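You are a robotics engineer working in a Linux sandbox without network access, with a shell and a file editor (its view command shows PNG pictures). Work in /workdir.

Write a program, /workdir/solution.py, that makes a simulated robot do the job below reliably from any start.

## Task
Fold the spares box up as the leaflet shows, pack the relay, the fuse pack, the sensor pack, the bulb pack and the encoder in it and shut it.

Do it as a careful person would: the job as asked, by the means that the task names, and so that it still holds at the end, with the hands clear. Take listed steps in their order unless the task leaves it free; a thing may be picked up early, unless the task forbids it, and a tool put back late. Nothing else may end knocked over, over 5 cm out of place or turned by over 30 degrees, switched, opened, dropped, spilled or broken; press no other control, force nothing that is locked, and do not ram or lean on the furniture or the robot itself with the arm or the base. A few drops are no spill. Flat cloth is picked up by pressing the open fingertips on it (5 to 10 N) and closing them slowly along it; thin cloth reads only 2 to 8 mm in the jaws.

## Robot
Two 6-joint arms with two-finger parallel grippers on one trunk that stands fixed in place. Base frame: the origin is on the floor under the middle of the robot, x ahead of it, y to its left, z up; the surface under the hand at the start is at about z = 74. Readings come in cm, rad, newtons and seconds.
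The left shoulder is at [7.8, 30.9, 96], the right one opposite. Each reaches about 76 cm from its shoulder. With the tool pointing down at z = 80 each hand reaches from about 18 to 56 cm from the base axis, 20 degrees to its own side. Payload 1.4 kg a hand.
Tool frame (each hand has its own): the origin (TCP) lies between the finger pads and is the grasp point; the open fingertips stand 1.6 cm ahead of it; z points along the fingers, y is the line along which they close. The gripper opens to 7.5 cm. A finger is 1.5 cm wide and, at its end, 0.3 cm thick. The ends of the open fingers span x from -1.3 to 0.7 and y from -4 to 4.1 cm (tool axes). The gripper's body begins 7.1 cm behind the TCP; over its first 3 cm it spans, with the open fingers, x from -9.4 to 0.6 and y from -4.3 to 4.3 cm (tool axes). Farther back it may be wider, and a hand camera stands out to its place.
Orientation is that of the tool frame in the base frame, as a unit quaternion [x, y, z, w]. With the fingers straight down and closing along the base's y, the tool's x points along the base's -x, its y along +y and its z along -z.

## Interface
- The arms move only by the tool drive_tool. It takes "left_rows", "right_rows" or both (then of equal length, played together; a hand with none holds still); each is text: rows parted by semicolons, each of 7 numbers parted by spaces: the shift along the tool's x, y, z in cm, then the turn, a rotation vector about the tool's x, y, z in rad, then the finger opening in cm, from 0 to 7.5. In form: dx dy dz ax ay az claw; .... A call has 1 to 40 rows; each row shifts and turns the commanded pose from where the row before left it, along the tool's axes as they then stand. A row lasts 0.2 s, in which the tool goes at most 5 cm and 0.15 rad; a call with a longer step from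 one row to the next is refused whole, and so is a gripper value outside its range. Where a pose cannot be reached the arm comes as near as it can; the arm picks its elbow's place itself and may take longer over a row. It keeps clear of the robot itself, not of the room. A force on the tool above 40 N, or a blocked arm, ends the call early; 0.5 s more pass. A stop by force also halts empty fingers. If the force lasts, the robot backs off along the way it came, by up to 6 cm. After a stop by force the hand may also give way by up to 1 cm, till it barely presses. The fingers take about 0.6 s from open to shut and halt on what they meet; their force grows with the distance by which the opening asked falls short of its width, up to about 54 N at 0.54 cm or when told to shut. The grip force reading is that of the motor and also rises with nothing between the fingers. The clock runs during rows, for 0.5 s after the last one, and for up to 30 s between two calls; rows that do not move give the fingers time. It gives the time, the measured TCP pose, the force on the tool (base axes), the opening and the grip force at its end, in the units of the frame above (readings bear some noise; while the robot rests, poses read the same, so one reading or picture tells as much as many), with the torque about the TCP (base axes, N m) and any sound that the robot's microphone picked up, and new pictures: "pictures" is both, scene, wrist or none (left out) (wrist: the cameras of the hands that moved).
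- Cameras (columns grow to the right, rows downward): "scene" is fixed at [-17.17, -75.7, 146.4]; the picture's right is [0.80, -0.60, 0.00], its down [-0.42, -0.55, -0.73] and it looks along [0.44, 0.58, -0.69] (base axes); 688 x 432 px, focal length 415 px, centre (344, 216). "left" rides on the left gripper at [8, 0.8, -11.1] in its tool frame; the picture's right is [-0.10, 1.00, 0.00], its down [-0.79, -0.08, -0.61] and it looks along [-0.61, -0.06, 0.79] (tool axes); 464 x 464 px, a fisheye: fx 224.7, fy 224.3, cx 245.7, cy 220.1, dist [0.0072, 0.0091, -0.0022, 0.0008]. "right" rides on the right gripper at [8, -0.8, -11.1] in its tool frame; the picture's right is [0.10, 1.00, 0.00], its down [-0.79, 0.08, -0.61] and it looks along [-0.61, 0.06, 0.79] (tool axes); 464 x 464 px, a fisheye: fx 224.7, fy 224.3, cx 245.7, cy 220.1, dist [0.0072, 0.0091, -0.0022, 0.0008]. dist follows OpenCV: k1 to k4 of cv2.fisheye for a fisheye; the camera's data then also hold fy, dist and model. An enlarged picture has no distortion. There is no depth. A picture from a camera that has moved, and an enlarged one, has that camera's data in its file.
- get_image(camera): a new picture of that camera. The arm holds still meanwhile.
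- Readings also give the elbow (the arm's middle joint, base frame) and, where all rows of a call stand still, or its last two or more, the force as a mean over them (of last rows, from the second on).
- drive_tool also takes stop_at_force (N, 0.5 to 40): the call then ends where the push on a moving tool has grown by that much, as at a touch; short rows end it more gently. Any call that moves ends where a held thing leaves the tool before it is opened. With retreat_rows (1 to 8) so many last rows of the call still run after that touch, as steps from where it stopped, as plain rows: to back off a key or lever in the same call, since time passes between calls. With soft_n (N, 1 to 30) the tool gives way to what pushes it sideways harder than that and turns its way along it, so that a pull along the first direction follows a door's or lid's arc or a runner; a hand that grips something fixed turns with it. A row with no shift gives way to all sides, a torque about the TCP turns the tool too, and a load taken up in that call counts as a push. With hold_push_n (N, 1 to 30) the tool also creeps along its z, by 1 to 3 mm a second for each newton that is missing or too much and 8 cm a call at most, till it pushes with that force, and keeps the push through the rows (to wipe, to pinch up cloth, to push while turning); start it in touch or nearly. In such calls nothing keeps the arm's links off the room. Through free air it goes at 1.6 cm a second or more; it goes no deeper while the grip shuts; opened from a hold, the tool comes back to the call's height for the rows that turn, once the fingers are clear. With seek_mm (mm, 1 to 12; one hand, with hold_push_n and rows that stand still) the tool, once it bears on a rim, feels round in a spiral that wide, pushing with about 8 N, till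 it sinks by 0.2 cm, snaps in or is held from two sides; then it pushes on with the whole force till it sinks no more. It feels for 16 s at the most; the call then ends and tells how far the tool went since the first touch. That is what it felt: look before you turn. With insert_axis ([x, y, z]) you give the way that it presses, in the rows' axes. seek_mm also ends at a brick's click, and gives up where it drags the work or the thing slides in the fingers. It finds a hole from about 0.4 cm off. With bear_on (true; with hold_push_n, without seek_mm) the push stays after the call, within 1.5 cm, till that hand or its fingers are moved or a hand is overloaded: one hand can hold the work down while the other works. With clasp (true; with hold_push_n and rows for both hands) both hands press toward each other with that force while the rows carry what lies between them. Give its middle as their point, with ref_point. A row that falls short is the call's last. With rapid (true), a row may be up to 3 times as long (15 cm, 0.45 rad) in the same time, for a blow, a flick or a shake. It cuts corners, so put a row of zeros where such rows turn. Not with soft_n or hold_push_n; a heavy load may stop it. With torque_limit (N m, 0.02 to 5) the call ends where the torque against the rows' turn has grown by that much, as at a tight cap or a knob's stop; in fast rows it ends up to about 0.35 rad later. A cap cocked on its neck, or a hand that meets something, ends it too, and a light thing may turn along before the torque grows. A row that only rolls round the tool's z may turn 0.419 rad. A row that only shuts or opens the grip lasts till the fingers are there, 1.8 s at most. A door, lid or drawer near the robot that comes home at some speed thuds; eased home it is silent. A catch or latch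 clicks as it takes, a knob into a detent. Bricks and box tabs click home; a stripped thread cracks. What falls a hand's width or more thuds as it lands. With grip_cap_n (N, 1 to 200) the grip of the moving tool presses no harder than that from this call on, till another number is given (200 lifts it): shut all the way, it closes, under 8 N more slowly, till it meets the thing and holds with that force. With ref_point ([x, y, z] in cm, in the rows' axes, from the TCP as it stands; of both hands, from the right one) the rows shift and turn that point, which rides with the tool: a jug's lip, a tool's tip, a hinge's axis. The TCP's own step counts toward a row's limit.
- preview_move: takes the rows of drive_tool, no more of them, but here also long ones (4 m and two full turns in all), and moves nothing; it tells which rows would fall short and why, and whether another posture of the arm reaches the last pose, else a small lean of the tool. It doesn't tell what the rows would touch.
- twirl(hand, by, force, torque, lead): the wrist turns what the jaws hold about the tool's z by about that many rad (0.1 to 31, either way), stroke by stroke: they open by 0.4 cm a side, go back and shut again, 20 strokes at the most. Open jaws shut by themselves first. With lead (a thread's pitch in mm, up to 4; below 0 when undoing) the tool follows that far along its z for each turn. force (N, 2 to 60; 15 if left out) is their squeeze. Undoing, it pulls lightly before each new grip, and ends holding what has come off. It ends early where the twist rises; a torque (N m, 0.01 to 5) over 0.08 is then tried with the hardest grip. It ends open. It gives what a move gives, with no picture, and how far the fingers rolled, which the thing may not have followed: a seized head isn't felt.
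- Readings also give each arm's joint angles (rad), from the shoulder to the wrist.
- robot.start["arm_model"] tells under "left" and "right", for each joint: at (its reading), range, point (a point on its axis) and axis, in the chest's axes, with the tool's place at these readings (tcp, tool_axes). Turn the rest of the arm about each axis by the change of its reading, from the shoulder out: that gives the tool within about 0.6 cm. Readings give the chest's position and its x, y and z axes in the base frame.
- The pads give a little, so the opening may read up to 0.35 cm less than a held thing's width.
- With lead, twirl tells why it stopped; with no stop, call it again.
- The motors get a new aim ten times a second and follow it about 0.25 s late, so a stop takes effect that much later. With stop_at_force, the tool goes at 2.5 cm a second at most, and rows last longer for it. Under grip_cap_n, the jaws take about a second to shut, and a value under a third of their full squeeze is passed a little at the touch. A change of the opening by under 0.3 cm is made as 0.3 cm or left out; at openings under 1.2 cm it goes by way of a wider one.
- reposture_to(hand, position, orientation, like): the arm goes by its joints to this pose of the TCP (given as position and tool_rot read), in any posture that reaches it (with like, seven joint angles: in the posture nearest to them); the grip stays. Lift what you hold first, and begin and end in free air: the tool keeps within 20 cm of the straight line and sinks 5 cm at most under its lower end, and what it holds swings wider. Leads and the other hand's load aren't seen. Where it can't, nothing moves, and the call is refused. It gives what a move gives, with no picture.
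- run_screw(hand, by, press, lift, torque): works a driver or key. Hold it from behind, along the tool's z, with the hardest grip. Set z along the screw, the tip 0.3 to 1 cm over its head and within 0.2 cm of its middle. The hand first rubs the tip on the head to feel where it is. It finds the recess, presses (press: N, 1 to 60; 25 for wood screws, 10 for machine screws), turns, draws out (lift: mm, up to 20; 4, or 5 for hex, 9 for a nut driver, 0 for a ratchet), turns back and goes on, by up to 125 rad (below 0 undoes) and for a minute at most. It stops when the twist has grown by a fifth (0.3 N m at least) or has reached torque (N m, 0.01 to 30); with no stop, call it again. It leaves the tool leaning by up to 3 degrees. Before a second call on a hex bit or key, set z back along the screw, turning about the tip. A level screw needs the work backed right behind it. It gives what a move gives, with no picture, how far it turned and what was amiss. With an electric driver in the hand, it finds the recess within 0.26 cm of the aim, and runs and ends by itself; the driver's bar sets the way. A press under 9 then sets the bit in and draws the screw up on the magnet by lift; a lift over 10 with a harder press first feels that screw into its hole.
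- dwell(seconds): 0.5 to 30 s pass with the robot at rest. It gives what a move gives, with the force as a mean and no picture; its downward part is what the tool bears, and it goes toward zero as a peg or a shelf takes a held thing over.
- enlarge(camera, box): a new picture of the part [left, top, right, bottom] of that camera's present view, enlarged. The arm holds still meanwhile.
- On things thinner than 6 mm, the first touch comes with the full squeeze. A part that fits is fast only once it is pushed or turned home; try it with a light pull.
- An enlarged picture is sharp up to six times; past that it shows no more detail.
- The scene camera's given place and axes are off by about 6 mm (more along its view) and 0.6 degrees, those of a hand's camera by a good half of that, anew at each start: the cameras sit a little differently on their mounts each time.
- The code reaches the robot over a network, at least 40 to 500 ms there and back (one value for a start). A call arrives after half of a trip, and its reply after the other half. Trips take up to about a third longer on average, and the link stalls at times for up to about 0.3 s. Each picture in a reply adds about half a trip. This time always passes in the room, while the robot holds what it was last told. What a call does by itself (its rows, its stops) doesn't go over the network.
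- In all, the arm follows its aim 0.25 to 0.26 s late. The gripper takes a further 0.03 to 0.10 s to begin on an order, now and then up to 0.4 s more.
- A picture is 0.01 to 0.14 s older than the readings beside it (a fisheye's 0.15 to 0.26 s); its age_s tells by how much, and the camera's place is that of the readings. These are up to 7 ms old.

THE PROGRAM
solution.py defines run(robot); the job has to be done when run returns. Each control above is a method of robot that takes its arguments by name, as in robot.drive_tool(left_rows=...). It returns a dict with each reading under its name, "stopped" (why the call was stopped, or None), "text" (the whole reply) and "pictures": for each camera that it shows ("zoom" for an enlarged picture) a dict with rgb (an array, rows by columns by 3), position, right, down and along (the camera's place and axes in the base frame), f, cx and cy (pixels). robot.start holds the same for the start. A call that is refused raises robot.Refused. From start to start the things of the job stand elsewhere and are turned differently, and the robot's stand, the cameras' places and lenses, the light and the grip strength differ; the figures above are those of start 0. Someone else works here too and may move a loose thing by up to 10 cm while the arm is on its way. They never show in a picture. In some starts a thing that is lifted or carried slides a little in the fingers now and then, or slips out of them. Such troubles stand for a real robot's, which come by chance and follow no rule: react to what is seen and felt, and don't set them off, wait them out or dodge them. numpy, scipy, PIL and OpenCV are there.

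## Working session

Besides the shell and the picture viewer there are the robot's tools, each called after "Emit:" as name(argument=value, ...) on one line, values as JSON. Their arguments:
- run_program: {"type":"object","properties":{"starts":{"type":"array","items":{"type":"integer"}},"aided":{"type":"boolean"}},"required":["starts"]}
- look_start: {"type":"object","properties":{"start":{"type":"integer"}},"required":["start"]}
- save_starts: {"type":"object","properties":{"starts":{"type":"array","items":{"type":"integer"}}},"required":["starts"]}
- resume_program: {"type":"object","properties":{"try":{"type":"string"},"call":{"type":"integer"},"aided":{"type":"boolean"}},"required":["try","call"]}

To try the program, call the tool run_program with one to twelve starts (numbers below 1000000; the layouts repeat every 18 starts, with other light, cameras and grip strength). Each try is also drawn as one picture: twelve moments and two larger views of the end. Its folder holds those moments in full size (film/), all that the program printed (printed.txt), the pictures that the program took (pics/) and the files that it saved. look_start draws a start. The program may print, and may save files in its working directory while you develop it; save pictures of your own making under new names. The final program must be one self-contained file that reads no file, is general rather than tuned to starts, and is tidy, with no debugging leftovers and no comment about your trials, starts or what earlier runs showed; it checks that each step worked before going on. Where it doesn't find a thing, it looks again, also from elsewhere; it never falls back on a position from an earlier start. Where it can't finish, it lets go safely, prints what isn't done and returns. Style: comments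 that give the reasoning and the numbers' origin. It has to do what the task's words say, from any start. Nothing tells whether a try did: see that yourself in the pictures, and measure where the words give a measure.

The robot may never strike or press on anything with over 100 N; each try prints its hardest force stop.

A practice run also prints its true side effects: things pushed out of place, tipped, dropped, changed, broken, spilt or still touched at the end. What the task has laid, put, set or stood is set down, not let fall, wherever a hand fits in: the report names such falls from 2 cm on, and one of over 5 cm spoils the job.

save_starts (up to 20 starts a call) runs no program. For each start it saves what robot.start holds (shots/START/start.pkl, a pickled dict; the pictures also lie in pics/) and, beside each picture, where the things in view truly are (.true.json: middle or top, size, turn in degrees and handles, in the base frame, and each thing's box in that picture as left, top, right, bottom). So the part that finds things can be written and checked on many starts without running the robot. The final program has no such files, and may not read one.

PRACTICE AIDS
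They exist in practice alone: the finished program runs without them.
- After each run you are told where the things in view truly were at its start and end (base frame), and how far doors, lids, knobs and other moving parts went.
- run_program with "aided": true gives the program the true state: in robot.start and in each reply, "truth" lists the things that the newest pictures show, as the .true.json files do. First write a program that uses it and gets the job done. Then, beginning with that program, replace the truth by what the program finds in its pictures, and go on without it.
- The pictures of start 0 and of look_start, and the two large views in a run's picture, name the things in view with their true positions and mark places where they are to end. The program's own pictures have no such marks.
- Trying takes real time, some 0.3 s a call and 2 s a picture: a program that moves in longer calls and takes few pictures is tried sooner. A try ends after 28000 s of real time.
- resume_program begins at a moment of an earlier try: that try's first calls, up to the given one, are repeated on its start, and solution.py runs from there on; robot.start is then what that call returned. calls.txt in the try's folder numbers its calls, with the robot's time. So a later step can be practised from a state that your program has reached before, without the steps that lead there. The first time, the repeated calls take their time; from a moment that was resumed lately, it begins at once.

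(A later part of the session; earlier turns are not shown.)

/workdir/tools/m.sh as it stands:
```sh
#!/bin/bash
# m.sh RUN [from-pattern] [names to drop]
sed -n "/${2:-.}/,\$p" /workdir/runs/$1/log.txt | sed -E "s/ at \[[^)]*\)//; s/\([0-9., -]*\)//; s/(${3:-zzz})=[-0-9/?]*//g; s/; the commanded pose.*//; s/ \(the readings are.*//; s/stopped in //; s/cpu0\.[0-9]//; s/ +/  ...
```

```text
start 13: the program ran to its end; ended at 1072 s after 419 calls; force stops 0; side effects: none; picture: runs/047_start13/film.png
truly, at the start (base frame, cm): spares box middle [49.1, -21.6, 74.1], turned 160.0 degrees; relay middle [38.6, 15.0, 75.1], turned 178.0 degrees; spares box inside top [49.0, -21.8, 74.3], turned 160.0 degrees; fuse pack middle [35.0, 2.1, 74.9], turned -111.0 degrees; sensor pack middle [51.5, 8.0, 75.1], turned 10.0 degrees; bulb pack middle [67.1, -4.0, 75.0], turned 165.0 degrees; encoder middle [61.8, 8.0, 75.2], turned -76.0 degrees; spares box right side middle [37.7, -17.6, 74.1], turned to 0.0 degrees (shut 90.0, open 0.0); spares box right front ear middle [41.3, -7.5, 74.1], turned to -0.0 degrees (shut 90.0, open 0.0); spares box right back ear middle [34.2, -27.5, 74.1], turned to 0.0 degrees (shut 90.0, open 0.0); test plate middle [51.6, 52.5, 75.5], turned -90.0 degrees; heat sink middle [40.1, 32.0, 75.5], turned -90.0 degrees; spares box front wall middle [52.6, -11.7, 74.1], turned to -0.0 degrees (shut 90.0, open 0.0); spares box back wall middle [45.5, -31.6, 74.1], turned to -0.0 degrees (shut 90.0, open 0.0); spares box wall top middle [53.6, -9.1, 74.1], turned to -0.0 degrees (shut 90.0, open 0.0); spares box inner wall middle [54.5, -6.6, 74.1], turned to 0.0 degrees (shut 90.0, open 0.0)
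truly, at the end (base frame, cm): spares box middle [38.7, -13.1, 74.2], turned 141.0 degrees; relay middle [38.6, 15.0, 75.1], turned 178.0 degrees; spares box inside top [38.6, -13.3, 74.3], turned 141.0 degrees; fuse pack middle [33.9, 32.7, 74.9], turned 2.0 degrees; sensor pack middle [51.5, 8.0, 75.1], turned 10.0 degrees; bulb pack middle [67.1, -4.0, 75.0], turned 165.0 degrees; encoder middle [61.8, 8.0, 75.2], turned -76.0 degrees; heat sink middle [40.1, 32.0, 75.5], turned -90.0 degrees; spares box lid flap middle [19.8, -36.8, 74.1], turned to -0.0 degrees (shut 90.0, open 0.0); spares box left lid wing middle [34.3, -36.4, 74.2], turned to 0.2 degrees (shut 90.0, open 0.0); red memory module middle [50.4, 29.2, 76.4], turned -90.0 degrees; spares box lid middle [25.8, -29.3, 74.2], turned to -0.2 degrees (shut 90.0, open 0.0); test plate middle [51.6, 52.5, 75.5], turned -90.0 degrees; processor fan middle [40.1, 21.0, 74.7], turned -90.0 degrees; red memory module middle [54.4, 29.2, 76.4], turned -90.0 degrees; yellow power module middle [58.4, 29.2, 76.6], turned 0.0 degrees
truly, parts that move: spares box right side turns from 90 (shut) to 0 (open) degrees: 0 at the start, 0 to 136.2 on the way, 80.9 at the end; spares box right front ear turns from 90 (shut) to 0 (open) degrees: -0 at the start, -3.6 to 1.9 on the way, -1.4 at the end; spares box right back ear turns from 90 (shut) to 0 (open) degrees: 0 at the start, -3.6 to 0.1 on the way, -1.2 at the end; spares box front wall turns from 90 (shut) to 0 (open) degrees: -0 at the start, -0.3 to 0.7 on the way, -0 at the end; spares box back wall turns from 90 (shut) to 0 (open) degrees: -0 at the start, -1 to 0.3 on the way, 0.2 at the end; spares box wall top turns from 90 (shut) to 0 (open) degrees: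 -0 at the start, -0 to 44.9 on the way, 17.8 at the end; spares box inner wall turns from 90 (shut) to 0 (open) degrees: 0 at the start, 0 to 14.3 on the way, 1.8 at the end; spares box right lid wing turns from 90 (shut) to 0 (open) degrees: 0 at the start, 0 to 0.1 on the way, 0.1 at the end
FAILED Failed('the right front ear does not stay in')

start 14: the program ran to its end; ended at 1022 s after 463 calls; force stops 0; side effects: none; picture: runs/047_start14/film.png
truly, at the start (base frame, cm): spares box middle [30.5, -26.2, 74.1], turned -179.0 degrees; relay middle [23.4, 3.8, 75.1], turned 63.0 degrees; spares box inside top [30.5, -26.3, 74.3], turned -179.0 degrees; fuse pack middle [39.7, -3.5, 74.9], turned 27.0 degrees; sensor pack middle [41.5, 4.8, 75.1], turned -90.0 degrees; bulb pack middle [47.6, -4.7, 75.0], turned 79.0 degrees; encoder middle [56.5, -11.5, 75.2], turned -170.0 degrees; processor middle [41.1, 13.2, 76.0], turned -90.0 degrees; processor fan middle [30.1, 16.0, 74.7], turned -90.0 degrees; spares box left side middle [42.5, -25.9, 74.1], turned to 0.0 degrees (shut 90.0, open 0.0); spares box front wall middle [30.2, -15.6, 74.1], turned to -0.0 degrees (shut 90.0, open 0.0); spares box back wall middle [30.7, -36.8, 74.1], turned to -0.0 degrees (shut 90.0, open 0.0); spares box left front ear middle [42.3, -15.2, 74.1], turned to -0.0 degrees (shut 90.0, open 0.0); coin cell middle [47.1, 13.2, 76.0], turned -90.0 degrees; spares box wall top middle [30.2, -12.9, 74.1], turned to -0.0 degrees (shut 90.0, open 0.0); spares box left back ear middle [42.7, -36.4, 74.1], turned to 0.0 degrees (shut 90.0, open 0.0)
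truly, at the end (base frame, cm): spares box middle [31.2, -20.3, 74.2], turned -130.0 degrees; relay middle [23.4, 3.8, 75.1], turned 63.0 degrees; spares box inside top [31.3, -20.4, 74.3], turned -130.0 degrees; fuse pack middle [50.7, 5.4, 74.9], turned -135.0 degrees; sensor pack middle [41.5, 4.8, 75.1], turned -90.0 degrees; bulb pack middle [47.6, -4.7, 75.0], turned 79.0 degrees; encoder middle [56.5, -11.5, 75.2], turned -170.0 degrees; test plate middle [41.6, 47.5, 75.5], turned -90.0 degrees; heat sink middle [30.1, 27.0, 75.5], turned -90.0 degrees; red memory module middle [40.4, 24.2, 76.4], turned -90.0 degrees; spares box right back ear middle [32.6, -31.1, 76.9], turned to 85.4 degrees (shut 90.0, open 0.0); spares box right lid wing middle [40.1, -42.2, 74.2], turned to 0.2 degrees (shut 90.0, open 0.0); spares box right side middle [24.7, -28.0, 76.5], turned to 81.1 degrees (shut 90.0, open 0.0); red memory module middle [44.4, 24.2, 76.4], turned -90.0 degrees; yellow power module middle [48.4, 24.2, 76.6], turned 0.0 degrees; blue graphics card middle [52.4, 24.2, 77.7], turned 180.0 degrees
truly, parts that move: spares box left side turns from 90 (shut) to 0 (open) degrees: 0 at the start, 0 to 134.8 on the way, 80 at the end; spares box front wall turns from 90 (shut) to 0 (open) degrees: -0 at the start, -0.3 to 0.5 on the way, 0.1 at the end; spares box back wall turns from 90 (shut) to 0 (open) degrees: -0 at the start, -0.6 to 2.2 on the way, -0 at the end; spares box left front ear turns from 90 (shut) to 0 (open) degrees: -0 at the start, -1 to 2 on the way, 1.4 at the end; spares box wall top turns from 90 (shut) to 0 (open) degrees: -0 at the start, -0 to 41.6 on the way, 17 at the end; spares box left back ear turns from 90 (shut) to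 0 (open) degrees: 0 at the start, -1 to 145.9 on the way, 86.5 at the end; spares box inner wall turns from 90 (shut) to 0 (open) degrees: 0 at the start, 0 to 14.6 on the way, 2 at the end; spares box right side turns from 90 (shut) to 0 (open) degrees: -0 at the start, -0 to 137.6 on the way, 81.1 at the end
FAILED Failed('the left hand was stopped at the left front ear')

start 15: the program ran to its end; ended at 1213 s after 605 calls; force stops 1, the hardest at 40 N; side effects: none; picture: runs/047_start15/film.png
truly, at the start (base frame, cm): spares box middle [30.9, -26.5, 74.1], turned 154.0 degrees; relay middle [18.0, -9.4, 75.1], turned -74.0 degrees; spares box inside top [30.8, -26.7, 74.3], turned 154.0 degrees; fuse pack middle [32.8, -2.8, 74.9], turned -31.0 degrees; sensor pack middle [42.1, 0.5, 75.1], turned 68.0 degrees; bulb pack middle [20.8, 6.1, 75.0], turned -78.0 degrees; encoder middle [32.0, 4.5, 75.2], turned -89.0 degrees; spares box right front ear middle [24.8, -11.6, 74.1], turned to -0.0 degrees (shut 90.0, open 0.0); processor middle [36.1, 13.2, 76.0], turned -90.0 degrees; processor fan middle [25.1, 16.0, 74.7], turned -90.0 degrees; spares box front wall middle [35.5, -17.0, 74.1], turned to -0.0 degrees (shut 90.0, open 0.0); spares box right side middle [20.0, -21.2, 74.1], turned to 0.0 degrees (shut 90.0, open 0.0); spares box wall top middle [36.7, -14.6, 74.1], turned to -0.0 degrees (shut 90.0, open 0.0); spares box inner wall middle [37.9, -12.2, 74.1], turned to -0.0 degrees (shut 90.0, open 0.0); spares box back wall middle [26.2, -36.0, 74.1], turned to -0.0 degrees (shut 90.0, open 0.0); spares box left side middle [41.7, -31.9, 74.1], turned to 0.0 degrees (shut 90.0, open 0.0)
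truly, at the end (base frame, cm): spares box middle [36.7, -25.3, 74.1], turned 134.0 degrees; spares box inside top [36.6, -25.4, 74.3], turned 134.0 degrees; fuse pack middle [54.3, -50.0, 74.9], turned -133.0 degrees; sensor pack middle [53.6, -40.1, 75.1], turned -88.0 degrees; bulb pack middle [21.8, -3.2, 75.0], turned -74.0 degrees; encoder middle [47.4, -55.4, 75.2], turned 165.0 degrees; spares box left lid wing middle [29.3, -47.8, 74.2], turned to 0.5 degrees (shut 90.0, open 0.0); spares box lid flap middle [15.0, -46.4, 74.2], turned to 0.0 degrees (shut 90.0, open 0.0); test plate middle [36.6, 47.5, 75.5], turned -90.0 degrees; spares box lid middle [21.9, -39.7, 74.2], turned to -0.2 degrees (shut 90.0, open 0.0); spares box left back ear middle [36.1, -36.2, 77.0], turned to 86.7 degrees (shut 90.0, open 0.0); heat sink middle [25.1, 27.0, 75.5], turned -90.0 degrees; red memory module middle [35.4, 24.2, 76.4], turned -90.0 degrees; spares box back wall middle [29.1, -32.7, 74.2], turned to 0.1 degrees (shut 90.0, open 0.0); red memory module middle [39.4, 24.2, 76.4], turned -90.0 degrees; spares box right lid wing middle [14.0, -32.0, 74.2], turned to 0.2 degrees (shut 90.0, open 0.0)
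truly, parts that move: spares box right front ear turns from 90 (shut) to 0 (open) degrees: -0 at the start, -5.8 to 145.3 on the way, 86.9 at the end; spares box front wall turns from 90 (shut) to 0 (open) degrees: -0 at the start, -0.2 to 90.8 on the way, 51.8 at the end; spares box right side turns from 90 (shut) to 0 (open) degrees: 0 at the start, 0 to 137.3 on the way, 81.8 at the end; spares box wall top turns from 90 (shut) to 0 (open) degrees: -0 at the start, -0.4 to 97.4 on the way, 22.6 at the end; spares box inner wall turns from 90 (shut) to 0 (open) degrees: -0 at the start, -0 to 129.1 on the way, 74 at the end; spares box back wall turns from 90 (shut) to 0 (open) degrees: -0 at the start, -1.2 to 0.4 on the way, 0.1 at the end; spares box left side turns from 90 (shut) to 0 (open) degrees: 0 at the start, 0 to 135.5 on the way, 80.6 at the end; spares box left front ear turns from 90 (shut) to 0 (open) degrees: -0 at the start, -2.2 to 141.6 on the way, 84.4 at the end
FAILED Failed('the front wall springs open')

start 16: the program ran to its end; ended at 1171 s after 588 calls; force stops 0; side effects: none; picture: runs/047_start16/film.png
truly, at the start (base frame, cm): spares box middle [44.1, -20.2, 74.1], turned 150.0 degrees; relay middle [42.6, 9.9, 75.1], turned 27.0 degrees; spares box inside top [44.0, -20.4, 74.3], turned 150.0 degrees; fuse pack middle [34.7, 4.4, 74.9], turned 15.0 degrees; sensor pack middle [67.3, -12.5, 75.1], turned -4.0 degrees; bulb pack middle [52.0, 2.5, 75.0], turned 77.0 degrees; encoder middle [58.9, 3.8, 75.2], turned 70.0 degrees; spares box right back ear middle [28.4, -23.4, 74.1], turned to 0.0 degrees (shut 90.0, open 0.0); spares box right side middle [33.6, -14.2, 74.1], turned to 0.0 degrees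 (shut 90.0, open 0.0); spares box back wall middle [38.8, -29.4, 74.1], turned to -0.0 degrees (shut 90.0, open 0.0); spares box right lid wing middle [24.1, -32.9, 74.1], turned to 0.0 degrees (shut 90.0, open 0.0); spares box lid middle [33.8, -38.1, 74.1], turned to 0.0 degrees (shut 90.0, open 0.0); processor fan middle [40.1, 16.0, 74.7], turned -90.0 degrees; spares box right front ear middle [39.0, -4.9, 74.1], turned to -0.0 degrees (shut 90.0, open 0.0); spares box front wall middle [49.4, -11.1, 74.1], turned to -0.0 degrees (shut 90.0, open 0.0); spares box left back ear middle [49.3, -35.4, 74.1], turned to 0.0 degrees (shut 90.0, open 0.0)
truly, at the end (base frame, cm): spares box middle [38.9, -21.6, 74.2], turned 163.0 degrees; relay middle [42.6, 9.9, 75.1], turned 27.0 degrees; spares box inside top [38.8, -21.8, 74.3], turned 163.0 degrees; fuse pack middle [34.7, 4.4, 74.9], turned 15.0 degrees; sensor pack middle [67.3, -12.5, 75.1], turned -4.0 degrees; bulb pack middle [52.0, 2.5, 75.0], turned 77.0 degrees; encoder middle [58.9, 3.8, 75.2], turned 70.0 degrees; spares box lid flap middle [29.9, -50.5, 74.2], turned to 0.0 degrees (shut 90.0, open 0.0); spares box right lid wing middle [22.1, -38.3, 74.2], turned to 0.1 degrees (shut 90.0, open 0.0); spares box lid middle [32.7, -41.3, 74.1], turned to 0.0 degrees (shut 90.0, open 0.0); heat sink middle [40.1, 27.0, 75.5], turned -90.0 degrees; spares box left lid wing middle [43.2, -44.9, 74.2], turned to 0.7 degrees (shut 90.0, open 0.0); spares box right back ear middle [29.4, -27.2, 77.0], turned to 84.4 degrees (shut 90.0, open 0.0); test plate middle [51.6, 47.5, 75.5], turned -90.0 degrees; spares box back wall middle [35.7, -31.7, 74.2], turned to -0.0 degrees (shut 90.0, open 0.0); spares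 box left back ear middle [43.5, -31.5, 77.0], turned to 86.7 degrees (shut 90.0, open 0.0)
truly, parts that move: spares box right back ear turns from 90 (shut) to 0 (open) degrees: 0 at the start, -1.2 to 143.2 on the way, 84.4 at the end; spares box right side turns from 90 (shut) to 0 (open) degrees: 0 at the start, 0 to 134.6 on the way, 79.7 at the end; spares box back wall turns from 90 (shut) to 0 (open) degrees: -0 at the start, -1.2 to 1 on the way, -0 at the end; spares box right lid wing turns from 90 (shut) to 0 (open) degrees: 0 at the start, 0 to 0.2 on the way, 0.1 at the end; spares box lid turns from 90 (shut) to 0 (open) degrees: 0 at the start, -0.3 to 0.2 on the way, 0 at the end; spares box right front ear turns from 90 (shut) to 0 (open) degrees: -0 at the start, -2.5 to 2 on the way, 0.9 at the end; spares box front wall turns from 90 (shut) to 0 (open) degrees: -0 at the start, -0.3 to 2.5 on the way, 0 at the end; spares box left back ear turns from 90 (shut) to 0 (open) degrees: 0 at the start, -2 to 146.8 on the way, 86.7 at the end
FAILED Failed('the front wall is not between the fingers')

start 17: the program ran to its end; ended at 1549 s after 765 calls; force stops 0; side effects: none; picture: runs/047_start17/film.png
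truly, at the start (base frame, cm): spares box middle [39.9, -12.5, 74.1], turned 154.0 degrees; relay middle [29.3, 21.8, 75.1], turned 90.0 degrees; spares box inside top [39.8, -12.7, 74.3], turned 154.0 degrees; fuse pack middle [22.9, 12.3, 74.9], turned 36.0 degrees; sensor pack middle [33.9, 12.2, 75.1], turned 84.0 degrees; bulb pack middle [66.1, 18.2, 75.0], turned -96.0 degrees; encoder middle [55.9, 17.6, 75.2], turned 4.0 degrees; spares box right side middle [29.0, -7.2, 74.1], turned to 0.0 degrees (shut 90.0, open 0.0); processor middle [41.1, 28.2, 76.0], turned -90.0 degrees; processor fan middle [30.1, 31.0, 74.7], turned -90.0 degrees; spares box right front ear middle [33.8, 2.4, 74.1], turned to -0.0 degrees (shut 90.0, open 0.0); spares box right back ear middle [24.4, -16.6, 74.1], turned to 0.0 degrees (shut 90.0, open 0.0); coin cell middle [47.1, 28.2, 76.0], turned -90.0 degrees; spares box front wall middle [44.5, -3.0, 74.1], turned to -0.0 degrees (shut 90.0, open 0.0); spares box back wall middle [35.2, -22.0, 74.1], turned to -0.0 degrees (shut 90.0, open 0.0); spares box wall top middle [45.7, -0.6, 74.1], turned to -0.0 degrees (shut 90.0, open 0.0)
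truly, at the end (base frame, cm): spares box middle [34.2, -20.7, 74.2], turned 164.0 degrees; relay middle [29.3, 21.8, 75.1], turned 90.0 degrees; spares box inside top [34.1, -20.8, 74.3], turned 164.0 degrees; fuse pack middle [22.9, 12.3, 74.9], turned 36.0 degrees; sensor pack middle [30.7, 39.7, 78.1], turned -91.0 degrees; bulb pack middle [66.1, 18.2, 75.0], turned -96.0 degrees; encoder middle [55.9, 17.6, 75.2], turned 4.0 degrees; heat sink middle [29.9, 41.9, 75.5], turned -91.0 degrees; spares box lid flap middle [25.8, -49.7, 74.1], turned to -0.0 degrees (shut 90.0, open 0.0); red memory module middle [40.4, 39.2, 76.4], turned -90.0 degrees; spares box lid middle [28.5, -40.5, 74.1], turned to 0.0 degrees (shut 90.0, open 0.0); red memory module middle [44.4, 39.2, 76.4], turned -90.0 degrees; processor fan middle [30.1, 31.0, 74.7], turned -90.0 degrees; spares box right lid wing middle [17.8, -37.7, 74.2], turned to 0.1 degrees (shut 90.0, open 0.0); yellow power module middle [48.4, 39.2, 76.6], turned 0.0 degrees; spares box left lid wing middle [39.0, -43.8, 74.2], turned to 0.6 degrees (shut 90.0, open 0.0)
truly, parts that move: spares box right side turns from 90 (shut) to 0 (open) degrees: 0 at the start, 0 to 135.9 on the way, 80.9 at the end; spares box right front ear turns from 90 (shut) to 0 (open) degrees: -0 at the start, -2.8 to 148.2 on the way, 88.8 at the end; spares box right back ear turns from 90 (shut) to 0 (open) degrees: 0 at the start, -2.8 to 146.2 on the way, 86.8 at the end; spares box front wall turns from 90 (shut) to 0 (open) degrees: -0 at the start, -0.2 to 91.1 on the way, 52.3 at the end; spares box back wall turns from 90 (shut) to 0 (open) degrees: -0 at the start, -0.3 to 1 on the way, -0 at the end; spares box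 wall top turns from 90 (shut) to 0 (open) degrees: -0 at the start, -20.9 to 94 on the way, 10 at the end; spares box inner wall turns from 90 (shut) to 0 (open) degrees: 0 at the start, 0 to 133.8 on the way, 76.5 at the end; spares box left side turns from 90 (shut) to 0 (open) degrees: 0 at the start, 0 to 140.4 on the way, 83.9 at the end
FAILED Failed('the front wall springs open')
```

```bash
cd /workdir/tools && ./m.sh 047_start10 'turning the ears' 'top|inner|Lside|Lfe|Lbe' | head -60
```

```text
===== turning the ears in
('Poke', 'left back ear', 'right', 0, 0.33, 1) ('Press', , 'left', 0, -16, -45) cost 3.8
 look[169 408s] l ok d [-0.03 0.33 -0.06] 0.3 Rside=81/81 
 holder at [ 4.31 -4.03 -0.32]
 look[173 414s] r ok d [ 0.07 -0.27 0.02] -0.3 Rside=81/81 
 goal 9 at 9 lag -0.2 off [ 0.38 0.36 -0.86] fw -0.3 op 0.0 g38
 goal 45 at 45 lag -0.2 off [ 0.24 -0.08 -0.62] fw -0.5 op 0.0 g38
 goal 81 at 81 lag -0.4 off [-0.18 -0.4 -0.17] fw -0.9 op 0.0 g37
 goal 117 at 117 lag -0.9 off [-0.48 -0.78 0.38] fw -2.0 op 0.0 g39
 goal 141 at 141 lag 0.0 off [ 0.08 -0. -0.18] fw -1.9 op 0.0 g38
 look[186 447s] r ok d [ 0.27 0.05 -0.03] 0.4 Rside=82/81 cpu1.1
 plan: here None there 3.7 ('Poke', 'right front ear', 'left', 90, 0.33, 1)
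carry sensor pack ('Carry', 'right', 0, 0, 1.6) [29.27 1.96] -> [ 52.5 -40. ]
 seen off by [0.82 8.71] -10
 FAILED the sensor pack has been moved
('Poke', 'right front ear', 'left', 90, 0, 1) ('Press', , 'right', 0, 16, 0) cost 3.4
 look[201 493s] r ok d [-0.19 -0.06 -0.01] -0.0 Rside=83/81 
 holder at [-4.14 0.32 -0.47]
 look[204 498s] l ok d [-0.16 0.08 0.07] -0.2 Rside=80/81 
 goal 9 at 6 lag 0.3 off [ 0.28 -0.01 -0.02] fw 0.3 op 0.0 g38
 goal 42 at 9 lag 1.7 off [ 2.13 -0.01 -0.85] fw 2.4 op 0.0 g38
 goal 45 at 9 lag 1.6 off [ 2.24 0.11 -0.67] fw 4.2 op 0.0 g38
 goal 45 at 30 lag 0.5 off [ 1.44 0.68 -0.02] fw 4.9 op 0.0 g38
 goal 66 at 66 lag -3.2 off [-3.09 1.96 2.51] fw 1.0 op 0.0 g38
 goal 102 at 102 lag -0.9 off [ 1.2 0.68 -0.31] fw -0.1 op 0.0 g38
 goal 138 at 138 lag -0.6 off [ 0.73 0.01 -0.32] fw -0.8 op 0.0 g37
 goal 141 at 141 lag -0.2 off [ 0.21 0.08 -0.1 ] fw -1.1 op 0.0 g37
 look[222 535s] r ok d [ 0.05 -0.04 -0.04] -0.4 Rside=82/82 Rfe=-1/-1 Rbe=-1/-1 
 FAILED the right front ear does not stay in
 look[224 538s] r ok d [0.01 0.1 0.02] -0.0 Rside=82/82 Rfe=-1/-1 Rbe=-2/-1 cpu1.1
('Poke', 'right front ear', 'left', 90, 0.33, 1) ('Press', , 'right', 0, 0, 45) cost 3.7
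 look[227 547s] r ok d [-0.11 -0.02 -0.1 ] -0.2 Rside=82/82 Rfe=-1/-1 Rbe=-2/-1 
 holder at [-3.81 4.49 -0.37]
 look[230 551s] l ok d [0.04 0.02 0.06] 0.2 Rside=80/82 Rfe=-1/-1 Rbe=-2/-1 
 goal 9 at 6 lag 0.3 off [ 0.27 0.05 -0.19] fw 0.3 op 0.0 g38
 goal 42 at 6 lag 1.7 off [ 2.25 0.05 -1.1 ] fw 2.4 op 0.0 g38
 goal 42 at 12 lag 1.5 off [ 1.96 0.07 -0.89] fw 4.2 op 0.0 g38
 goal 48 at 48 lag -0.4 off [0.34 0.84 0.28] fw 3.7 op 0.0 g38
 goal 84 at 84 lag -1.5 off [-0.43 1.4 1.21] fw 2.0 op 0.0 g38
 goal 120 at 120 lag -1.3 off [1.52 0.61 0.17] fw 0.4 op 0.0 g38
 goal 141 at 141 lag -0.4 off [ 1.02 -0.54 -0.07] fw -0.1 op 0.0 g38
 look[246 586s] r ok d [-0.55 0. -0.01] -3.9 Rside=82/82 Rbe=-2/-1 cpu1.0
 FAILED the right front ear does not stay in
 look[248 589s] r ok d [-0.18 0.01 0. ] -0.3 Rside=83/82 Rfe=1/0 Rbe=-2/-1 cpu1.4
('Poke', 'right front ear', 'left', 90, 0.33, 0.35) ('Press', , 'right', 0, 0, 45) cost 4.0
 look[251 597s] r ok d [-0.14 -0. -0. ] -0.1 Rside=82/82 Rfe=1/0 Rbe=-2/-1 
 holder at [-3.54 4.39 -0.4 ]
 look[254 602s] l ok d [0.13 0.04 0.01] 0.1 Rside=81/82 Rfe=1/0 Rbe=-2/-1 
 goal 9 at 6 lag 0.1 off [ 0.08 -0.02 -0.32] fw 0.2 op 0.0 g38
 goal 42 at 9 lag 1.6 off [ 2.1 0.02 -0.85] fw 2.1 op 0.0 g39
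 goal 45 at 24 lag 1.0 off [ 1.58 0.15 -0.44] fw 3.4 op 0.0 g38
 goal 60 at 60 lag -1.3 off [-0.31 1.24 0.95] fw 1.8 op 0.0 g38
 goal 96 at 96 lag -1.7 off [0.55 1.68 0.76] fw -0.2 op 0.0 g38
 goal 132 at 132 lag -0.9 off [ 1.12 0.15 -0.06] fw -1.3 op 0.0 g39
 goal 141 at 141 lag -0.4 off [ 0.71 -0.14 0.12] fw -1.8 op 0.0 g38
 look[271 637s] r ok d [-0.4 0.12 -0. ] -2.8 Rside=83/82 Rbe=-2/-1 
 FAILED the right front ear does not stay in
 look[273 640s] r ok d [-0.16 0.03 0.04] -0.2 Rside=83/82 Rbe=-2/-1 cpu1.0
('Poke', 'right front ear', 'left', 120, 0, 1) ('Press', , 'right', 0, 0, 45) cost 3.8
 look[276 647s] r ok d [-0.11 -0.04 -0.05] 0.0 Rside=83/82 Rbe=-2/-1 
```

```bash
cd /workdir/tools && for s in 7 17; do echo "#### $s"; ./m.sh 047_start$s 'raising the front' 'Rbe|Lbe' | grep -v -E "holder at|seen off|put off|width" | sed 's/ ok d \[[^]]*\]//' | cut -c1-150 | head -42; done
```

```text
#### 7
===== raising the front wall and locking it over the ears
 plan: here None there 4.3 ('Roll', 0, -50, 'left', 1, -15)
carry sensor pack ('Carry', 'left', 0, 15, 3) [35.19 14.87] -> [55. 30.]
draw ('Hold', 'right side', 'right', -3, 1, 0, 0.0, 2.2) [ 36.5 -12.5] -180
 look[335 863s] r 0.1 top=9/15 inner=10/2 Rside=80/79 Rfe=86/86 Lside=85/83 Lfe=85/84 
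 look[343 876s] r 0.2 top=9/15 inner=10/2 Rside=84/84 Rfe=86/86 Lside=86/83 Lfe=85/84 
('Roll', 2, -50, 'left', 1, 0) ('Hold', 'right side', 'right', 3, 1, -36, 18.0, 2.2) cost 3.1
('Roll', 2, -50, 'left', 1, 0) ('Hold', 'right side', 'right', 3, 1, -36, 18.0, 2.2) cost 3.1
 look[346 883s] r -0.1 top=9/15 inner=10/2 Rside=85/84 Rfe=86/86 Lside=86/83? Lfe=84/84 
 look[351 891s] l -0.3 top=8/15 inner=10/2 Rside=87/90 Rfe=86/86 Lside=86/83? Lfe=84/84 
 up: in [-0.85 0.69 8.11] out [3.42 0.62 3.25] tilt -48.6 op 6.47 g0 F [-2 3 -2]
 goal 40 at 37 lag 0.1 off [ 0.68 -0.3 -0.25] fw 0.1 op 6.1 g0
 goal 58 at 55 lag 0.2 off [ 0.6 -0.38 -0.06] fw 0.3 op 5.2 g0
 goal 76 at 76 lag -0.0 off [ 0.52 -0.36 -0.11] fw 0.2 op 5.0 g1
 goal 98 at 98 lag -0.4 off [ 0.35 -0.39 -0.39] fw -0.3 op 5.4 g1
 goal 119 at 119 lag -0.3 off [ 0.15 -0.36 -0.16] fw -0.7 op 4.8 g0
 goal 140 at 131 lag 0.5 off [0.06 0.21 0.56] fw -0.0 op 4.0 g1
 goal 153 at 137 lag 0.8 off [-0.02 0.57 0.69] fw 1.0 op 3.2 g1
 goal 159 at 146 lag 0.6 off [-0.03 0.43 0.49] fw 1.7 op 2.9 g2
 goal 162 at 159 lag 0.2 off [-0.05 0.11 0.31] fw 1.9 op 2.9 g1
 squeeze -8 1.6 0 200: in [-1.31 0.12 2.57] out [-0.06 0.11 2.37] tilt -9.1 op 1.26 g47 F [3 1 5]
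 squeeze -6 0.8 18 10: in [-1.21 0.2 2.15] out [0.07 0.19 1.98] tilt -7.8 op 1.29 g14 F [ 0 5 24]
 squeeze -6 0.8 14 40: in [-1.19 0.2 2.14] out [0.06 0.19 1.96] tilt -7.8 op 1.26 g31 F [-1 6 19]
 squeeze 10 0.8 14 40: in [-1.34 0.14 1.95] out [-0.02 0.14 2.1 ] tilt 6.5 op 1.33 g30 F [ 2 5 19]
 squeeze 0 0.8 0 30: in [-1.01 0.13 2.12] out [-0.12 0.12 2.11] tilt -0.8 op 0.89 g26 F [ 5 -2 6]
 look[375 937s] l -0.0 front=90/90 top=90/70 inner=90/108 Rside=90/90 Rfe=90/90 Lside=90/88 Lfe=90/90 
('Seat', 'right', 4, 1, 0) None cost 1.0
 look[378 948s] r 0.1 front=89/90 top=90/70 inner=90/108 Rside=91/90 Rfe=90/90 Lside=91/88 Lfe=90/90 
 look[387 963s] r 0.1 front=89/90 top=90/70 inner=90/108 Rside=91/90 Rfe=90/90 Lside=90/88 Lfe=90/90 
('Seat', 'right', 0, 1, 0) None cost 0.9
 look[389 968s] r -0.3 front=89/90 top=90/70 inner=90/108 Rside=91/90 Rfe=90/90 Lside=91/88 Lfe=90/90 
 look[397 982s] r 0.4 front=89/90 top=90/70 inner=90/107 Rside=91/90 Rfe=90/90 Lside=90/88 Lfe=90/90 
('Hold', 'front', 2, 18.0, 'right', 1, 0) None cost 0.9
 look[399 990s] r -0.4 front=91/90 top=90/70 inner=90/107 Rside=91/90 Rfe=90/90 Lside=91/88 Lfe=90/90 
 squeeze -8 1.6 0 200: in [-1.57 -0.08 2.29] out [-0.73 -0.08 2.17] tilt -8.7 op 0.85 g54 F [-4 -3 4]
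 [403] heard: click, click
 squeeze -6 0.8 18 10: in [-2.01 -0.35 0.21] out [-1.09 -0.36 0.07] tilt -8.5 op 0.93 g10 F [ 1 2 17]
 squeeze -6 0.8 14 40: in [-2.02 -0.33 0.16] out [-1.14 -0.33 0.03] tilt -8.5 op 0.89 g30 F [ 1 2 14]
 squeeze 10 0.8 14 40: in [-2.89 -0.02 0.01] out [-1.96 -0.03 0.08] tilt 3.9 op 0.93 g33 F [ 3 7 15]
 squeeze 0 0.8 0 30: in [-2.95 0.46 0.33] out [-2.06 0.46 0.29] tilt -3.1 op 0.89 g29 F [-3 -4 1]
 look[410 1012s] r -1.4 front=90/89 top=90/85 inner=90/94 Rside=90/89 Rfe=90/90 Lside=90/89 Lfe=90/90 cpu1.0
CK 410 s5 1012s
#### 17
===== raising the front wall and locking it over the ears
 plan: here None there 5.8 ('Roll', 0, -50, 'left', 1, -30)
draw ('Hold', 'left side', 'right', -3, -1, 0, 0.0, 2.2) [ 33.5 -20. ] 173
 look[446 1000s] r -0.1 top=10/14 inner=7/2 Rside=77/75 Rfe=88/88 Lside=75/74 Lfe=88/89 
 look[454 1011s] r -1.2 top=10/14 inner=7/2 Rside=77/75 Rfe=88/88 Lside=77/84 Lfe=88/89 
('Roll', 0, -50, 'left', 1, -30) ('Hold', 'left side', 'right', 3, -1, 36, 18.0, 2.2) cost 4.0
 look[456 1015s] r 0.7 top=11/14 inner=7/2 Rside=78/75 Rfe=88/88 Lside=80/84 Lfe=88/89 
 look[463 1025s] r -0.4 top=11/14 inner=7/2? Rside=81/81? Rfe=88/88 Lside=84/84 Lfe=88/89 
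('Roll', 0, -50, 'left', 1, -30) ('Hold', 'left side', 'right', 3, -1, 36, 18.0, 2.2) cost 4.0
 look[471 1038s] r -0.5 top=11/14 inner=7/2 Rside=82/81? Rfe=89/88 Lside=88/84 Lfe=88/89 
 look[476 1045s] l -0.9 top=10/15 inner=6/2 Rside=82/81? Rfe=89/88 Lside=89/89 Lfe=88/89 
 up: in [-1.8 1.31 10.49] out [2.36 0.93 5.44] tilt -52.3 op 6.55 g0 F [ 0 0 -3]
 goal 39 at 36 lag 0.4 off [1.35 0.57 1.35] fw 0.5 op 6.2 g0
 goal 57 at 48 lag 0.2 off [ 1.17 -1.06 -0.45] fw 0.7 op 5.4 g0
 goal 69 at 57 lag 0.2 off [ 0.65 -1.45 -0.35] fw 1.0 op 5.4 g0
 goal 78 at 66 lag 0.2 off [ 0.33 -1.5 -0.09] fw 1.2 op 5.0 g0
 goal 87 at 81 lag 0.1 off [ 0.5 -1.38 -0.01] fw 1.3 op 4.2 g0
 goal 102 at 99 lag -0.2 off [ 0.28 -1.53 0.14] fw 1.1 op 5.4 g0
 goal 120 at 120 lag -0.9 off [ 0.18 -1.93 0.04] fw -0.0 op 4.7 g0
 goal 141 at 141 lag -0.9 off [ 0.05 -1.47 0.37] fw -1.1 op 4.0 g0
 goal 162 at 159 lag -0.0 off [-0.28 -0.44 1.21] fw -1.2 op 3.0 g0
 squeeze -8 1.6 0 200: in [-2.67 0.5 4.24] out [-2.67 0.5 4.24] tilt -14.4 op 0.00 g46 F [ 3 -5 -2]
 FAILED the front wall is not between the fingers
 look[500 1085s] l 0.3 top=9/14 inner=8/1 Rside=81/81 Rfe=89/88 Lside=88/84 Lfe=88/89 
('Roll', -2, -50, 'left', 1, -30) ('Hold', 'left side', 'right', 3, -1, 36, 18.0, 2.2) cost 4.1
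 look[503 1095s] r -0.5 top=8/14 inner=7/1 Rside=82/81 Rfe=88/88 Lside=88/84 Lfe=88/89 
('Roll', -2, -50, 'left', 1, -30) ('Hold', 'left side', 'right', 3, -1, 36, 18.0, 2.2) cost 4.1
 look[511 1108s] r -0.1 top=9/14 inner=7/1 Rside=85/81? Rfe=88/88 Lside=88/84 Lfe=88/89 
 look[517 1116s] l -0.5 top=8/14 inner=7/1 Rside=85/81? Rfe=88/88 Lside=89/90 Lfe=88/89 
 up: in [-0.6 0.39 9.33] out [3.61 0.28 4.37] tilt -50.2 op 6.51 g0 F [-1 4 -2]
 goal 36 at 30 lag 0.4 off [ 0.38 -0.07 0.6 ] fw 0.5 op 6.2 g0
 goal 52 at 40 lag 0.9 off [ 0.36 -0.38 0.78] fw 1.5 op 5.5 g0
 goal 61 at 46 lag 0.7 off [ 0.46 -0.98 0.21] fw 2.3 op 5.2 g1
 goal 67 at 55 lag 0.4 off [ 0.44 -1.03 0.04] fw 2.8 op 5.2 g1
 goal 76 at 64 lag 0.4 off [ 0.46 -1.12 0.12] fw 3.3 op 5.0 g1
 goal 85 at 79 lag 0.1 off [ 0.49 -1.27 -0.03] fw 3.4 op 4.4 g1
 goal 101 at 94 lag 0.0 off [ 0.35 -1.17 0.27] fw 3.4 op 5.4 g1
 goal 116 at 113 lag -0.0 off [ 0.22 -0.91 0.42] fw 3.4 op 4.8 g1
 goal 134 at 134 lag -0.1 off [ 0.26 -0.89 0.7 ] fw 3.3 op 4.2 g2
 goal 156 at 134 lag 0.6 off [ 0.1 -0.05 1.55] fw 4.0 op 3.1 g2
 goal 156 at 137 lag 0.5 off [ 0.15 -0.13 1.48] fw 4.6 op 3.1 g2
 goal 159 at 143 lag 0.3 off [ 0.22 -0.18 1.41] fw 5.0 op 3.1 g3
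```

```bash
cd /workdir/tools && for s in 17 15 16 2; do echo "#### $s"; ./m.sh 047_start$s 'raising the front' 'Rbe|Lbe|Rfe|Lfe' | grep -E "^\('Roll|up:|squeeze -8|FAILED|front=|goal (15|16)" | sed 's/ ok d \[[^]]*\]//; s/, 18.0, 2.2//' | uniq | cut -c1-120 | head -24; done
```

```text
#### 17
('Roll', 0, -50, 'left', 1, -30) ('Hold', 'left side', 'right', 3, -1, 36) cost 4.0
 up: in [-1.8 1.31 10.49] out [2.36 0.93 5.44] tilt -52.3 op 6.55 g0 F [ 0 0 -3]
 goal 162 at 159 lag -0.0 off [-0.28 -0.44 1.21] fw -1.2 op 3.0 g0
 squeeze -8 1.6 0 200: in [-2.67 0.5 4.24] out [-2.67 0.5 4.24] tilt -14.4 op 0.00 g46 F [ 3 -5 -2]
 FAILED the front wall is not between the fingers
('Roll', -2, -50, 'left', 1, -30) ('Hold', 'left side', 'right', 3, -1, 36) cost 4.1
 up: in [-0.6 0.39 9.33] out [3.61 0.28 4.37] tilt -50.2 op 6.51 g0 F [-1 4 -2]
 goal 156 at 134 lag 0.6 off [ 0.1 -0.05 1.55] fw 4.0 op 3.1 g2
 goal 156 at 137 lag 0.5 off [ 0.15 -0.13 1.48] fw 4.6 op 3.1 g2
 goal 159 at 143 lag 0.3 off [ 0.22 -0.18 1.41] fw 5.0 op 3.1 g3
 goal 162 at 143 lag 0.5 off [0.23 0.02 1.55] fw 5.6 op 2.9 g7
 goal 162 at 146 lag 0.4 off [ 0.17 -0.08 1.46] fw 6.1 op 2.9 g6
 goal 162 at 149 lag 0.3 off [ 0.18 -0.13 1.33] fw 6.4 op 2.9 g4
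 squeeze -8 1.6 0 200: in [-0.94 0.26 3.98] out [0.11 0.25 3.82] tilt -8.9 op 1.07 g54 F [ 2 -2 3]
 look[548 1165s] l 0.9 front=51/52 top=50/54 inner=48/39 Rside=83/81 Lside=87/84 
 FAILED the front wall springs open
 look[551 1173s] r -0.6 front=52/52 top=47/54 inner=54/39 Rside=82/81 Lside=86/84 
('Roll', 0, -42, 'left', 1, -30) ('Hold', 'left side', 'right', 3, -1, 36) cost 4.8
 look[554 1184s] r -0.2 front=51/52 top=45/54 inner=53/39 Rside=82/81 Lside=89/84 
 look[559 1191s] l -0.0 front=50/52 top=45/54 inner=52/39 Rside=79/81? Lside=89/90 
 up: in [-3.12 0.39 5.3 ] out [1.64 0.45 3.16] tilt -23.8 op 5.22 g1 F [-2 4 5]
 goal 153 at 138 lag 0.5 off [ 0.37 -0. 1.16] fw 1.1 op 3.5 g12
 goal 159 at 141 lag 0.7 off [0.29 0.23 1.29] fw 1.9 op 3.3 g15
 goal 162 at 144 lag 0.6 off [0.31 0.19 1.32] fw 2.7 op 3.1 g20
#### 15
('Roll', 0, -50, 'left', 1, -30) ('Hold', 'left side', 'right', 3, -1, 36) cost 4.3
('Roll', 0, -50, 'left', 1, -30) ('Hold', 'left side', 'right', 3, -1, 36) cost 4.2
 up: in [-1.63 0.13 7.82] out [2.65 0.1 3. ] tilt -48.6 op 6.44 g0 F [-1 4 -1]
 goal 156 at 153 lag 0.3 off [-0.38 0.21 0.15] fw -0.2 op 3.0 g1
 goal 162 at 156 lag 0.4 off [-0.36 0.34 0.26] fw 0.3 op 2.8 g2
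 goal 162 at 156 lag 0.3 off [-0.38 0.27 0.25] fw 0.7 op 2.8 g2
 goal 162 at 159 lag 0.2 off [-0.33 0.18 0.18] fw 1.0 op 2.8 g2
 squeeze -8 1.6 0 200: in [-1.1 -0.26 2.8 ] out [ 0.01 -0.26 2.66] tilt -7.2 op 1.12 g57 F [ 3 -2 5]
 look[341 744s] r 0.9 front=57/52 top=21/52 inner=20/61 Rside=84/84 Lside=83/84 
 FAILED the front wall springs open
 look[346 752s] r -0.4 front=53/52 top=44/52 inner=61/61 Rside=83/84 Lside=84/84 
('Roll', 2, -50, 'left', 1, -30) ('Hold', 'left side', 'right', 3, -1, 24) cost 3.6
 look[349 761s] r 0.2 front=54/52 top=44/52 inner=62/61 Rside=83/84 Lside=85/84 
 look[353 768s] l -0.3 front=52/52 top=46/52 inner=64/61 Rside=83/84 Lside=85/90 
 up: in [-3.08 0.04 4.67] out [1.65 0.13 2.49] tilt -24.1 op 5.21 g1 F [-2 4 6]
 goal 150 at 132 lag 0.7 off [0.05 0.1 1.29] fw 9.0 op 4.0 g29
 goal 153 at 135 lag 0.7 off [0.06 0.17 1.28] fw 9.9 op 3.8 g34
 FAILED the inner wall does not go down
 look[379 810s] r -1.0 front=51/51 top=28/17 inner=26/66 Rside=81/82 Lside=82/81 
('Roll', 2, -42, 'left', 1, -30) ('Hold', 'left side', 'right', 3, -1, 24) cost 3.9
 look[381 815s] r -0.1 front=51/51 top=28/17 inner=26/66 Rside=82/82 Lside=83/81? 
('Roll', 2, -42, 'left', 1, -30) ('Hold', 'left side', 'right', 3, -1, 24) cost 3.9
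 look[387 827s] r -0.2 front=51/51 top=28/17 inner=26/66 Rside=85/82? Lside=82/80 
 look[391 833s] l 0.2 front=48/51 top=28/17 inner=26/66 Rside=82/82? Lside=82/90 
#### 16
('Roll', 2, -50, 'left', 1, -30) ('Hold', 'left side', 'right', 3, 1, 0) cost 3.5
('Roll', 2, -50, 'left', 1, -30) ('Hold', 'left side', 'right', 3, -1, 24) cost 3.5
 up: in [0.15 0.42 5.56] out [4.81 0.81 1.39] tilt -39.9 op 6.27 g2 F [ 0 8 -5]
 goal 162 at 162 lag -2.1 off [ 0.81 -1.9 -1. ] fw -5.0 op 2.9 g3
 squeeze -8 1.6 0 200: in [2.5 0.96 0.78] out [2.72 0.97 0.78] tilt -1.0 op 0.22 g52 F [6 1 2]
 FAILED the front wall is not between the fingers
 look[332 731s] r 1.9 front=42/1 top=1/41 inner=2/6 Rside=83/80 Lside=81/80 
('Roll', 2, -42, 'left', 1, -30) ('Hold', 'left side', 'right', 3, 1, 0) cost 4.1
 look[334 736s] r -0.4 front=42/1 top=1/41 inner=2/6? Rside=82/80 Lside=81/80 
('Roll', 2, -42, 'left', 1, -30) ('Hold', 'left side', 'right', 3, 1, 0) cost 4.1
 look[340 750s] r -0.5 front=42/1 top=1/41 inner=2/6 Rside=81/80? Lside=84/80 
 look[344 757s] l BAD d [0. 0. 0.] 0.0 front=42/0 top=1/41 inner=2/6 Rside=81/80? Lside=84/89 
 up: in [0.44 0.58 8.2 ] out [6.05 0.51 3.24] tilt -41.7 op 7.49 g1 F [-6 7 1]
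 goal 150 at 150 lag -0.4 off [ 0.13 -0.23 -0.41] fw -1.6 op 3.5 g0
 goal 162 at 162 lag -0.2 off [ 0.07 -0.15 -0.2 ] fw -1.8 op 2.9 g0
 squeeze -8 1.6 0 200: in [-2.21 0.24 0.94] out [-2.21 0.24 0.94] tilt -11.7 op 0.00 g38 F [ 4 -7 -3]
 FAILED the front wall is not between the fingers
 look[368 791s] r 0.5 front=20/0 top=36/81 inner=37/5 Rside=80/80 Lside=83/80 
('Roll', 2, -50, 'left', 1, -30) ('Hold', 'left side', 'right', 3, 1, 0) cost 4.6
 look[370 799s] r BAD d [0. 0. 0.] 0.0 front=20/0 top=36/81 inner=37/5 Rside=80/80 Lside=83/80 
 look[372 801s] r -0.2 front=22/0 top=39/81 inner=39/5 Rside=80/80 Lside=82/80 
('Roll', 2, -50, 'left', 1, -30) ('Hold', 'left side', 'right', 3, 1, 0) cost 5.1
 look[381 819s] r -0.3 front=22/0 top=39/81 inner=39/5 Rside=83/80? Lside=82/80 
 look[386 826s] l -0.8 front=19/0 top=37/81 inner=39/5 Rside=79/80? Lside=82/90 
#### 2
('Roll', 0, -50, 'left', 1, 0) ('Hold', 'right side', 'right', 3, 1, -36) cost 4.2
('Roll', 0, -50, 'left', 1, 0) ('Hold', 'right side', 'right', 3, 1, -36) cost 4.4
 up: in [ 0.41 -0. 7.01] out [5.08 0.11 2.53] tilt -43.8 op 6.47 g2 F [-5 9 -2]
 goal 153 at 153 lag 0.0 off [-0.03 0.09 -0.11] fw -1.2 op 3.4 g0
 goal 162 at 162 lag -0.1 off [-0.02 -0.04 -0.1 ] fw -1.3 op 2.8 g0
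 squeeze -8 1.6 0 200: in [-2.8 -0.26 2.34] out [-2.8 -0.26 2.34] tilt -12.6 op 0.00 g45 F [ 4 -4 -1]
 FAILED the front wall is not between the fingers
 look[338 788s] l -1.3 front=4/1 top=30/56 inner=31/4 Rside=84/83 Lside=80/80 cpu1.0
('Roll', -2, -50, 'left', 1, -15) ('Hold', 'right side', 'right', 3, 1, -36) cost 4.7
 look[340 795s] l -0.7 front=4/1 top=30/56 inner=31/4 Rside=84/83 Lside=80/80 
('Roll', 2, -50, 'left', 1, 0) ('Hold', 'right side', 'right', 3, 1, -36) cost 4.4
 look[348 814s] r -0.2 front=4/1 top=30/56 inner=31/4 Rside=84/82 Lside=84/80? 
 look[352 821s] l 0.3 front=2/1 top=29/56 inner=30/4 Rside=85/91 Lside=85/80? 
 up: in [-0.81 0.22 4.72] out [3.45 0.32 1.55] tilt -36.6 op 5.31 g2 F [-6 7 1]
 goal 162 at 159 lag 0.2 off [ 0.06 0.28 -0.27] fw -1.5 op 2.8 g0
 squeeze -8 1.6 0 200: in [-2.98 -0.1 1.65] out [-2.98 -0.1 1.65] tilt -12.4 op 0.00 g41 F [ 4 -5 -2]
 FAILED the front wall is not between the fingers
 look[368 853s] l -0.8 front=64/1 top=0/75 inner=0/4 Rside=84/83 Lside=83/79 
('Roll', 0, -50, 'left', 1, -15) ('Hold', 'right side', 'right', 3, 1, -36) cost 4.4
 look[371 864s] r -0.0 front=64/1 top=0/75 inner=0/4 Rside=84/83 Lside=83/79? 
 look[377 873s] l BAD d [0. 0. 0.] 0.0 front=64/1 top=0/75 inner=0/4 Rside=84/90 Lside=83/79? 
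 up: in [ 0.47 -0.42 9.36] out [ 4.49 -0.45 4.42] tilt -50.9 op 6.37 g0 F [-3 3 1]
 goal 162 at 159 lag 0.2 off [ 0.05 0.25 -0.16] fw -2.5 op 2.9 g0
 squeeze -8 1.6 0 200: in [-2.66 -0.33 2. ] out [-2.66 -0.33 2. ] tilt -12.2 op 0.00 g41 F [ 2 -4 -2]
```

```bash
cd /workdir/tools && for s in 15 17; do echo "#### $s"; ./m.sh 047_start$s 'raising the front' 'Rbe|Lbe|Rfe|Lfe' | grep -E "squeeze|heard|front=" | sed 's/ ok d \[[^]]*\]//; s/, 18.0, 2.2//' | head -8 | cut -c1-120; done; echo; for s in 2 16; do ./m.sh 047_start$s 'turning the ears' 'top|inner|Rside|Lside' | grep -E "Poke|Rfe=[0-9]{2}/" | sed 's/ ok d \[[^]]*\]//' | cut -c1-120 | head -7;done; grep -h -A3 "^CK.*s3" ../runs/047_start{7,15,17}/log.txt | grep -c . ; for s in 0 2 5 7 10 13 14 15 16 17; do ./m.sh 047_start$s 'turning the ears' | grep -m1 -o "top=[0-9/]* inner=[0-9/]*"; done | tr '\n' ';'
```

```text
#### 15
 squeeze -8 1.6 0 200: in [-1.1 -0.26 2.8 ] out [ 0.01 -0.26 2.66] tilt -7.2 op 1.12 g57 F [ 3 -2 5]
 squeeze -6 0.8 18 10: in [-1.08 0.01 2.15] out [0.13 0.01 2.02] tilt -6.5 op 1.22 g13 F [ 0 5 22]
 squeeze -6 0.8 14 40: in [-1.04 -0.06 2.14] out [ 0.12 -0.06 2.02] tilt -6.2 op 1.16 g31 F [ 0 6 19]
 squeeze 10 0.8 14 40: in [-0.92 -0.13 1.87] out [ 0.14 -0.1 1.99] tilt 7.5 op 1.06 g34 F [ 0 12 19]
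 squeeze 0 0.8 0 30: in [-0.91 -0.4 2.16] out [-0.02 -0.39 2.18] tilt 1.6 op 0.89 g27 F [ 3 -1 6]
 look[341 744s] r 0.9 front=57/52 top=21/52 inner=20/61 Rside=84/84 Lside=83/84 
 look[346 752s] r -0.4 front=53/52 top=44/52 inner=61/61 Rside=83/84 Lside=84/84 
 look[349 761s] r 0.2 front=54/52 top=44/52 inner=62/61 Rside=83/84 Lside=85/84 
#### 17
 squeeze -8 1.6 0 200: in [-2.67 0.5 4.24] out [-2.67 0.5 4.24] tilt -14.4 op 0.00 g46 F [ 3 -5 -2]
 squeeze -8 1.6 0 200: in [-0.94 0.26 3.98] out [0.11 0.25 3.82] tilt -8.9 op 1.07 g54 F [ 2 -2 3]
 squeeze -6 0.8 18 10: in [-0.89 0.62 3.34] out [0.25 0.59 3.2 ] tilt -7.6 op 1.15 g13 F [-3 7 24]
 squeeze -6 0.8 14 40: in [-1. 0.56 3.47] out [0.1 0.53 3.34] tilt -7.5 op 1.11 g34 F [-4 8 20]
 squeeze 10 0.8 14 40: in [-1.22 0.45 3.27] out [0.06 0.45 3.43] tilt 6.7 op 1.29 g39 F [-2 10 16]
 squeeze 0 0.8 0 30: in [-1.28 0.18 3.82] out [-0.1 0.18 3.79] tilt -1.4 op 1.18 g29 F [0 0 6]
 look[548 1165s] l 0.9 front=51/52 top=50/54 inner=48/39 Rside=83/81 Lside=87/84 
 look[551 1173s] r -0.6 front=52/52 top=47/54 inner=54/39 Rside=82/81 Lside=86/84 

('Poke', 'right front ear', 'left', 120, 0, 1) ('Press', , 'right', 0, 16, 0) cost 3.8
 look[191 469s] r -0.2 Rfe=90/-0 Rbe=-1/-1 cpu1.9
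('Poke', 'left back ear', 'right', -30, 0, 1) ('Press', , 'left', 15, 0, -45) cost 4.2
 look[195 486s] l 0.0 Rfe=90/-0 Rbe=-1/-1 Lfe=-1/-0? 
 look[199 493s] r 0.0 Rfe=90/-0 Rbe=-1/-1 
 look[213 528s] r -0.0 Rfe=90/-0 Rbe=-1/-1 Lbe=95/80 
('Poke', 'right back ear', 'right', -60, 0, 0.35) ('Press', , 'left', 15, -16, 0) cost 5.5
('Poke', 'left back ear', 'right', 0, 0.66, 1) ('Press', , 'left', 15, 0, 90) cost 5.9
 plan: here None there 4.9 ('Poke', 'right front ear', 'left', -30, 0, 1)
('Poke', 'right front ear', 'left', -30, 0, 1) ('Press', , 'right', 0, 0, 0) cost 4.1
('Poke', 'right back ear', 'right', -120, 0, 1) ('Press', , 'left', 15, 0, 90) cost 6.2
 plan: here None there 4.6 ('Poke', 'right front ear', 'left', -60, 0.33, 1)
('Poke', 'right front ear', 'left', -60, 0.33, 1) ('Press', , 'right', 0, 0, 0) cost 4.0
 look[280 649s] r -0.4 Rfe=95/1 Rbe=87/85 Lfe=95/-1 Lbe=88/87 
14
top=17/22 inner=11/2;top=11/18 inner=10/2;top=13/22 inner=11/1;top=9/17 inner=11/2;top=15/22 inner=7/;top=14/22 inner=13/2;top=15/19 inner=9/2;top=14/8 inner=7/13;top=14/27 inner=20/5;top=12/18 inner=9/2;
```

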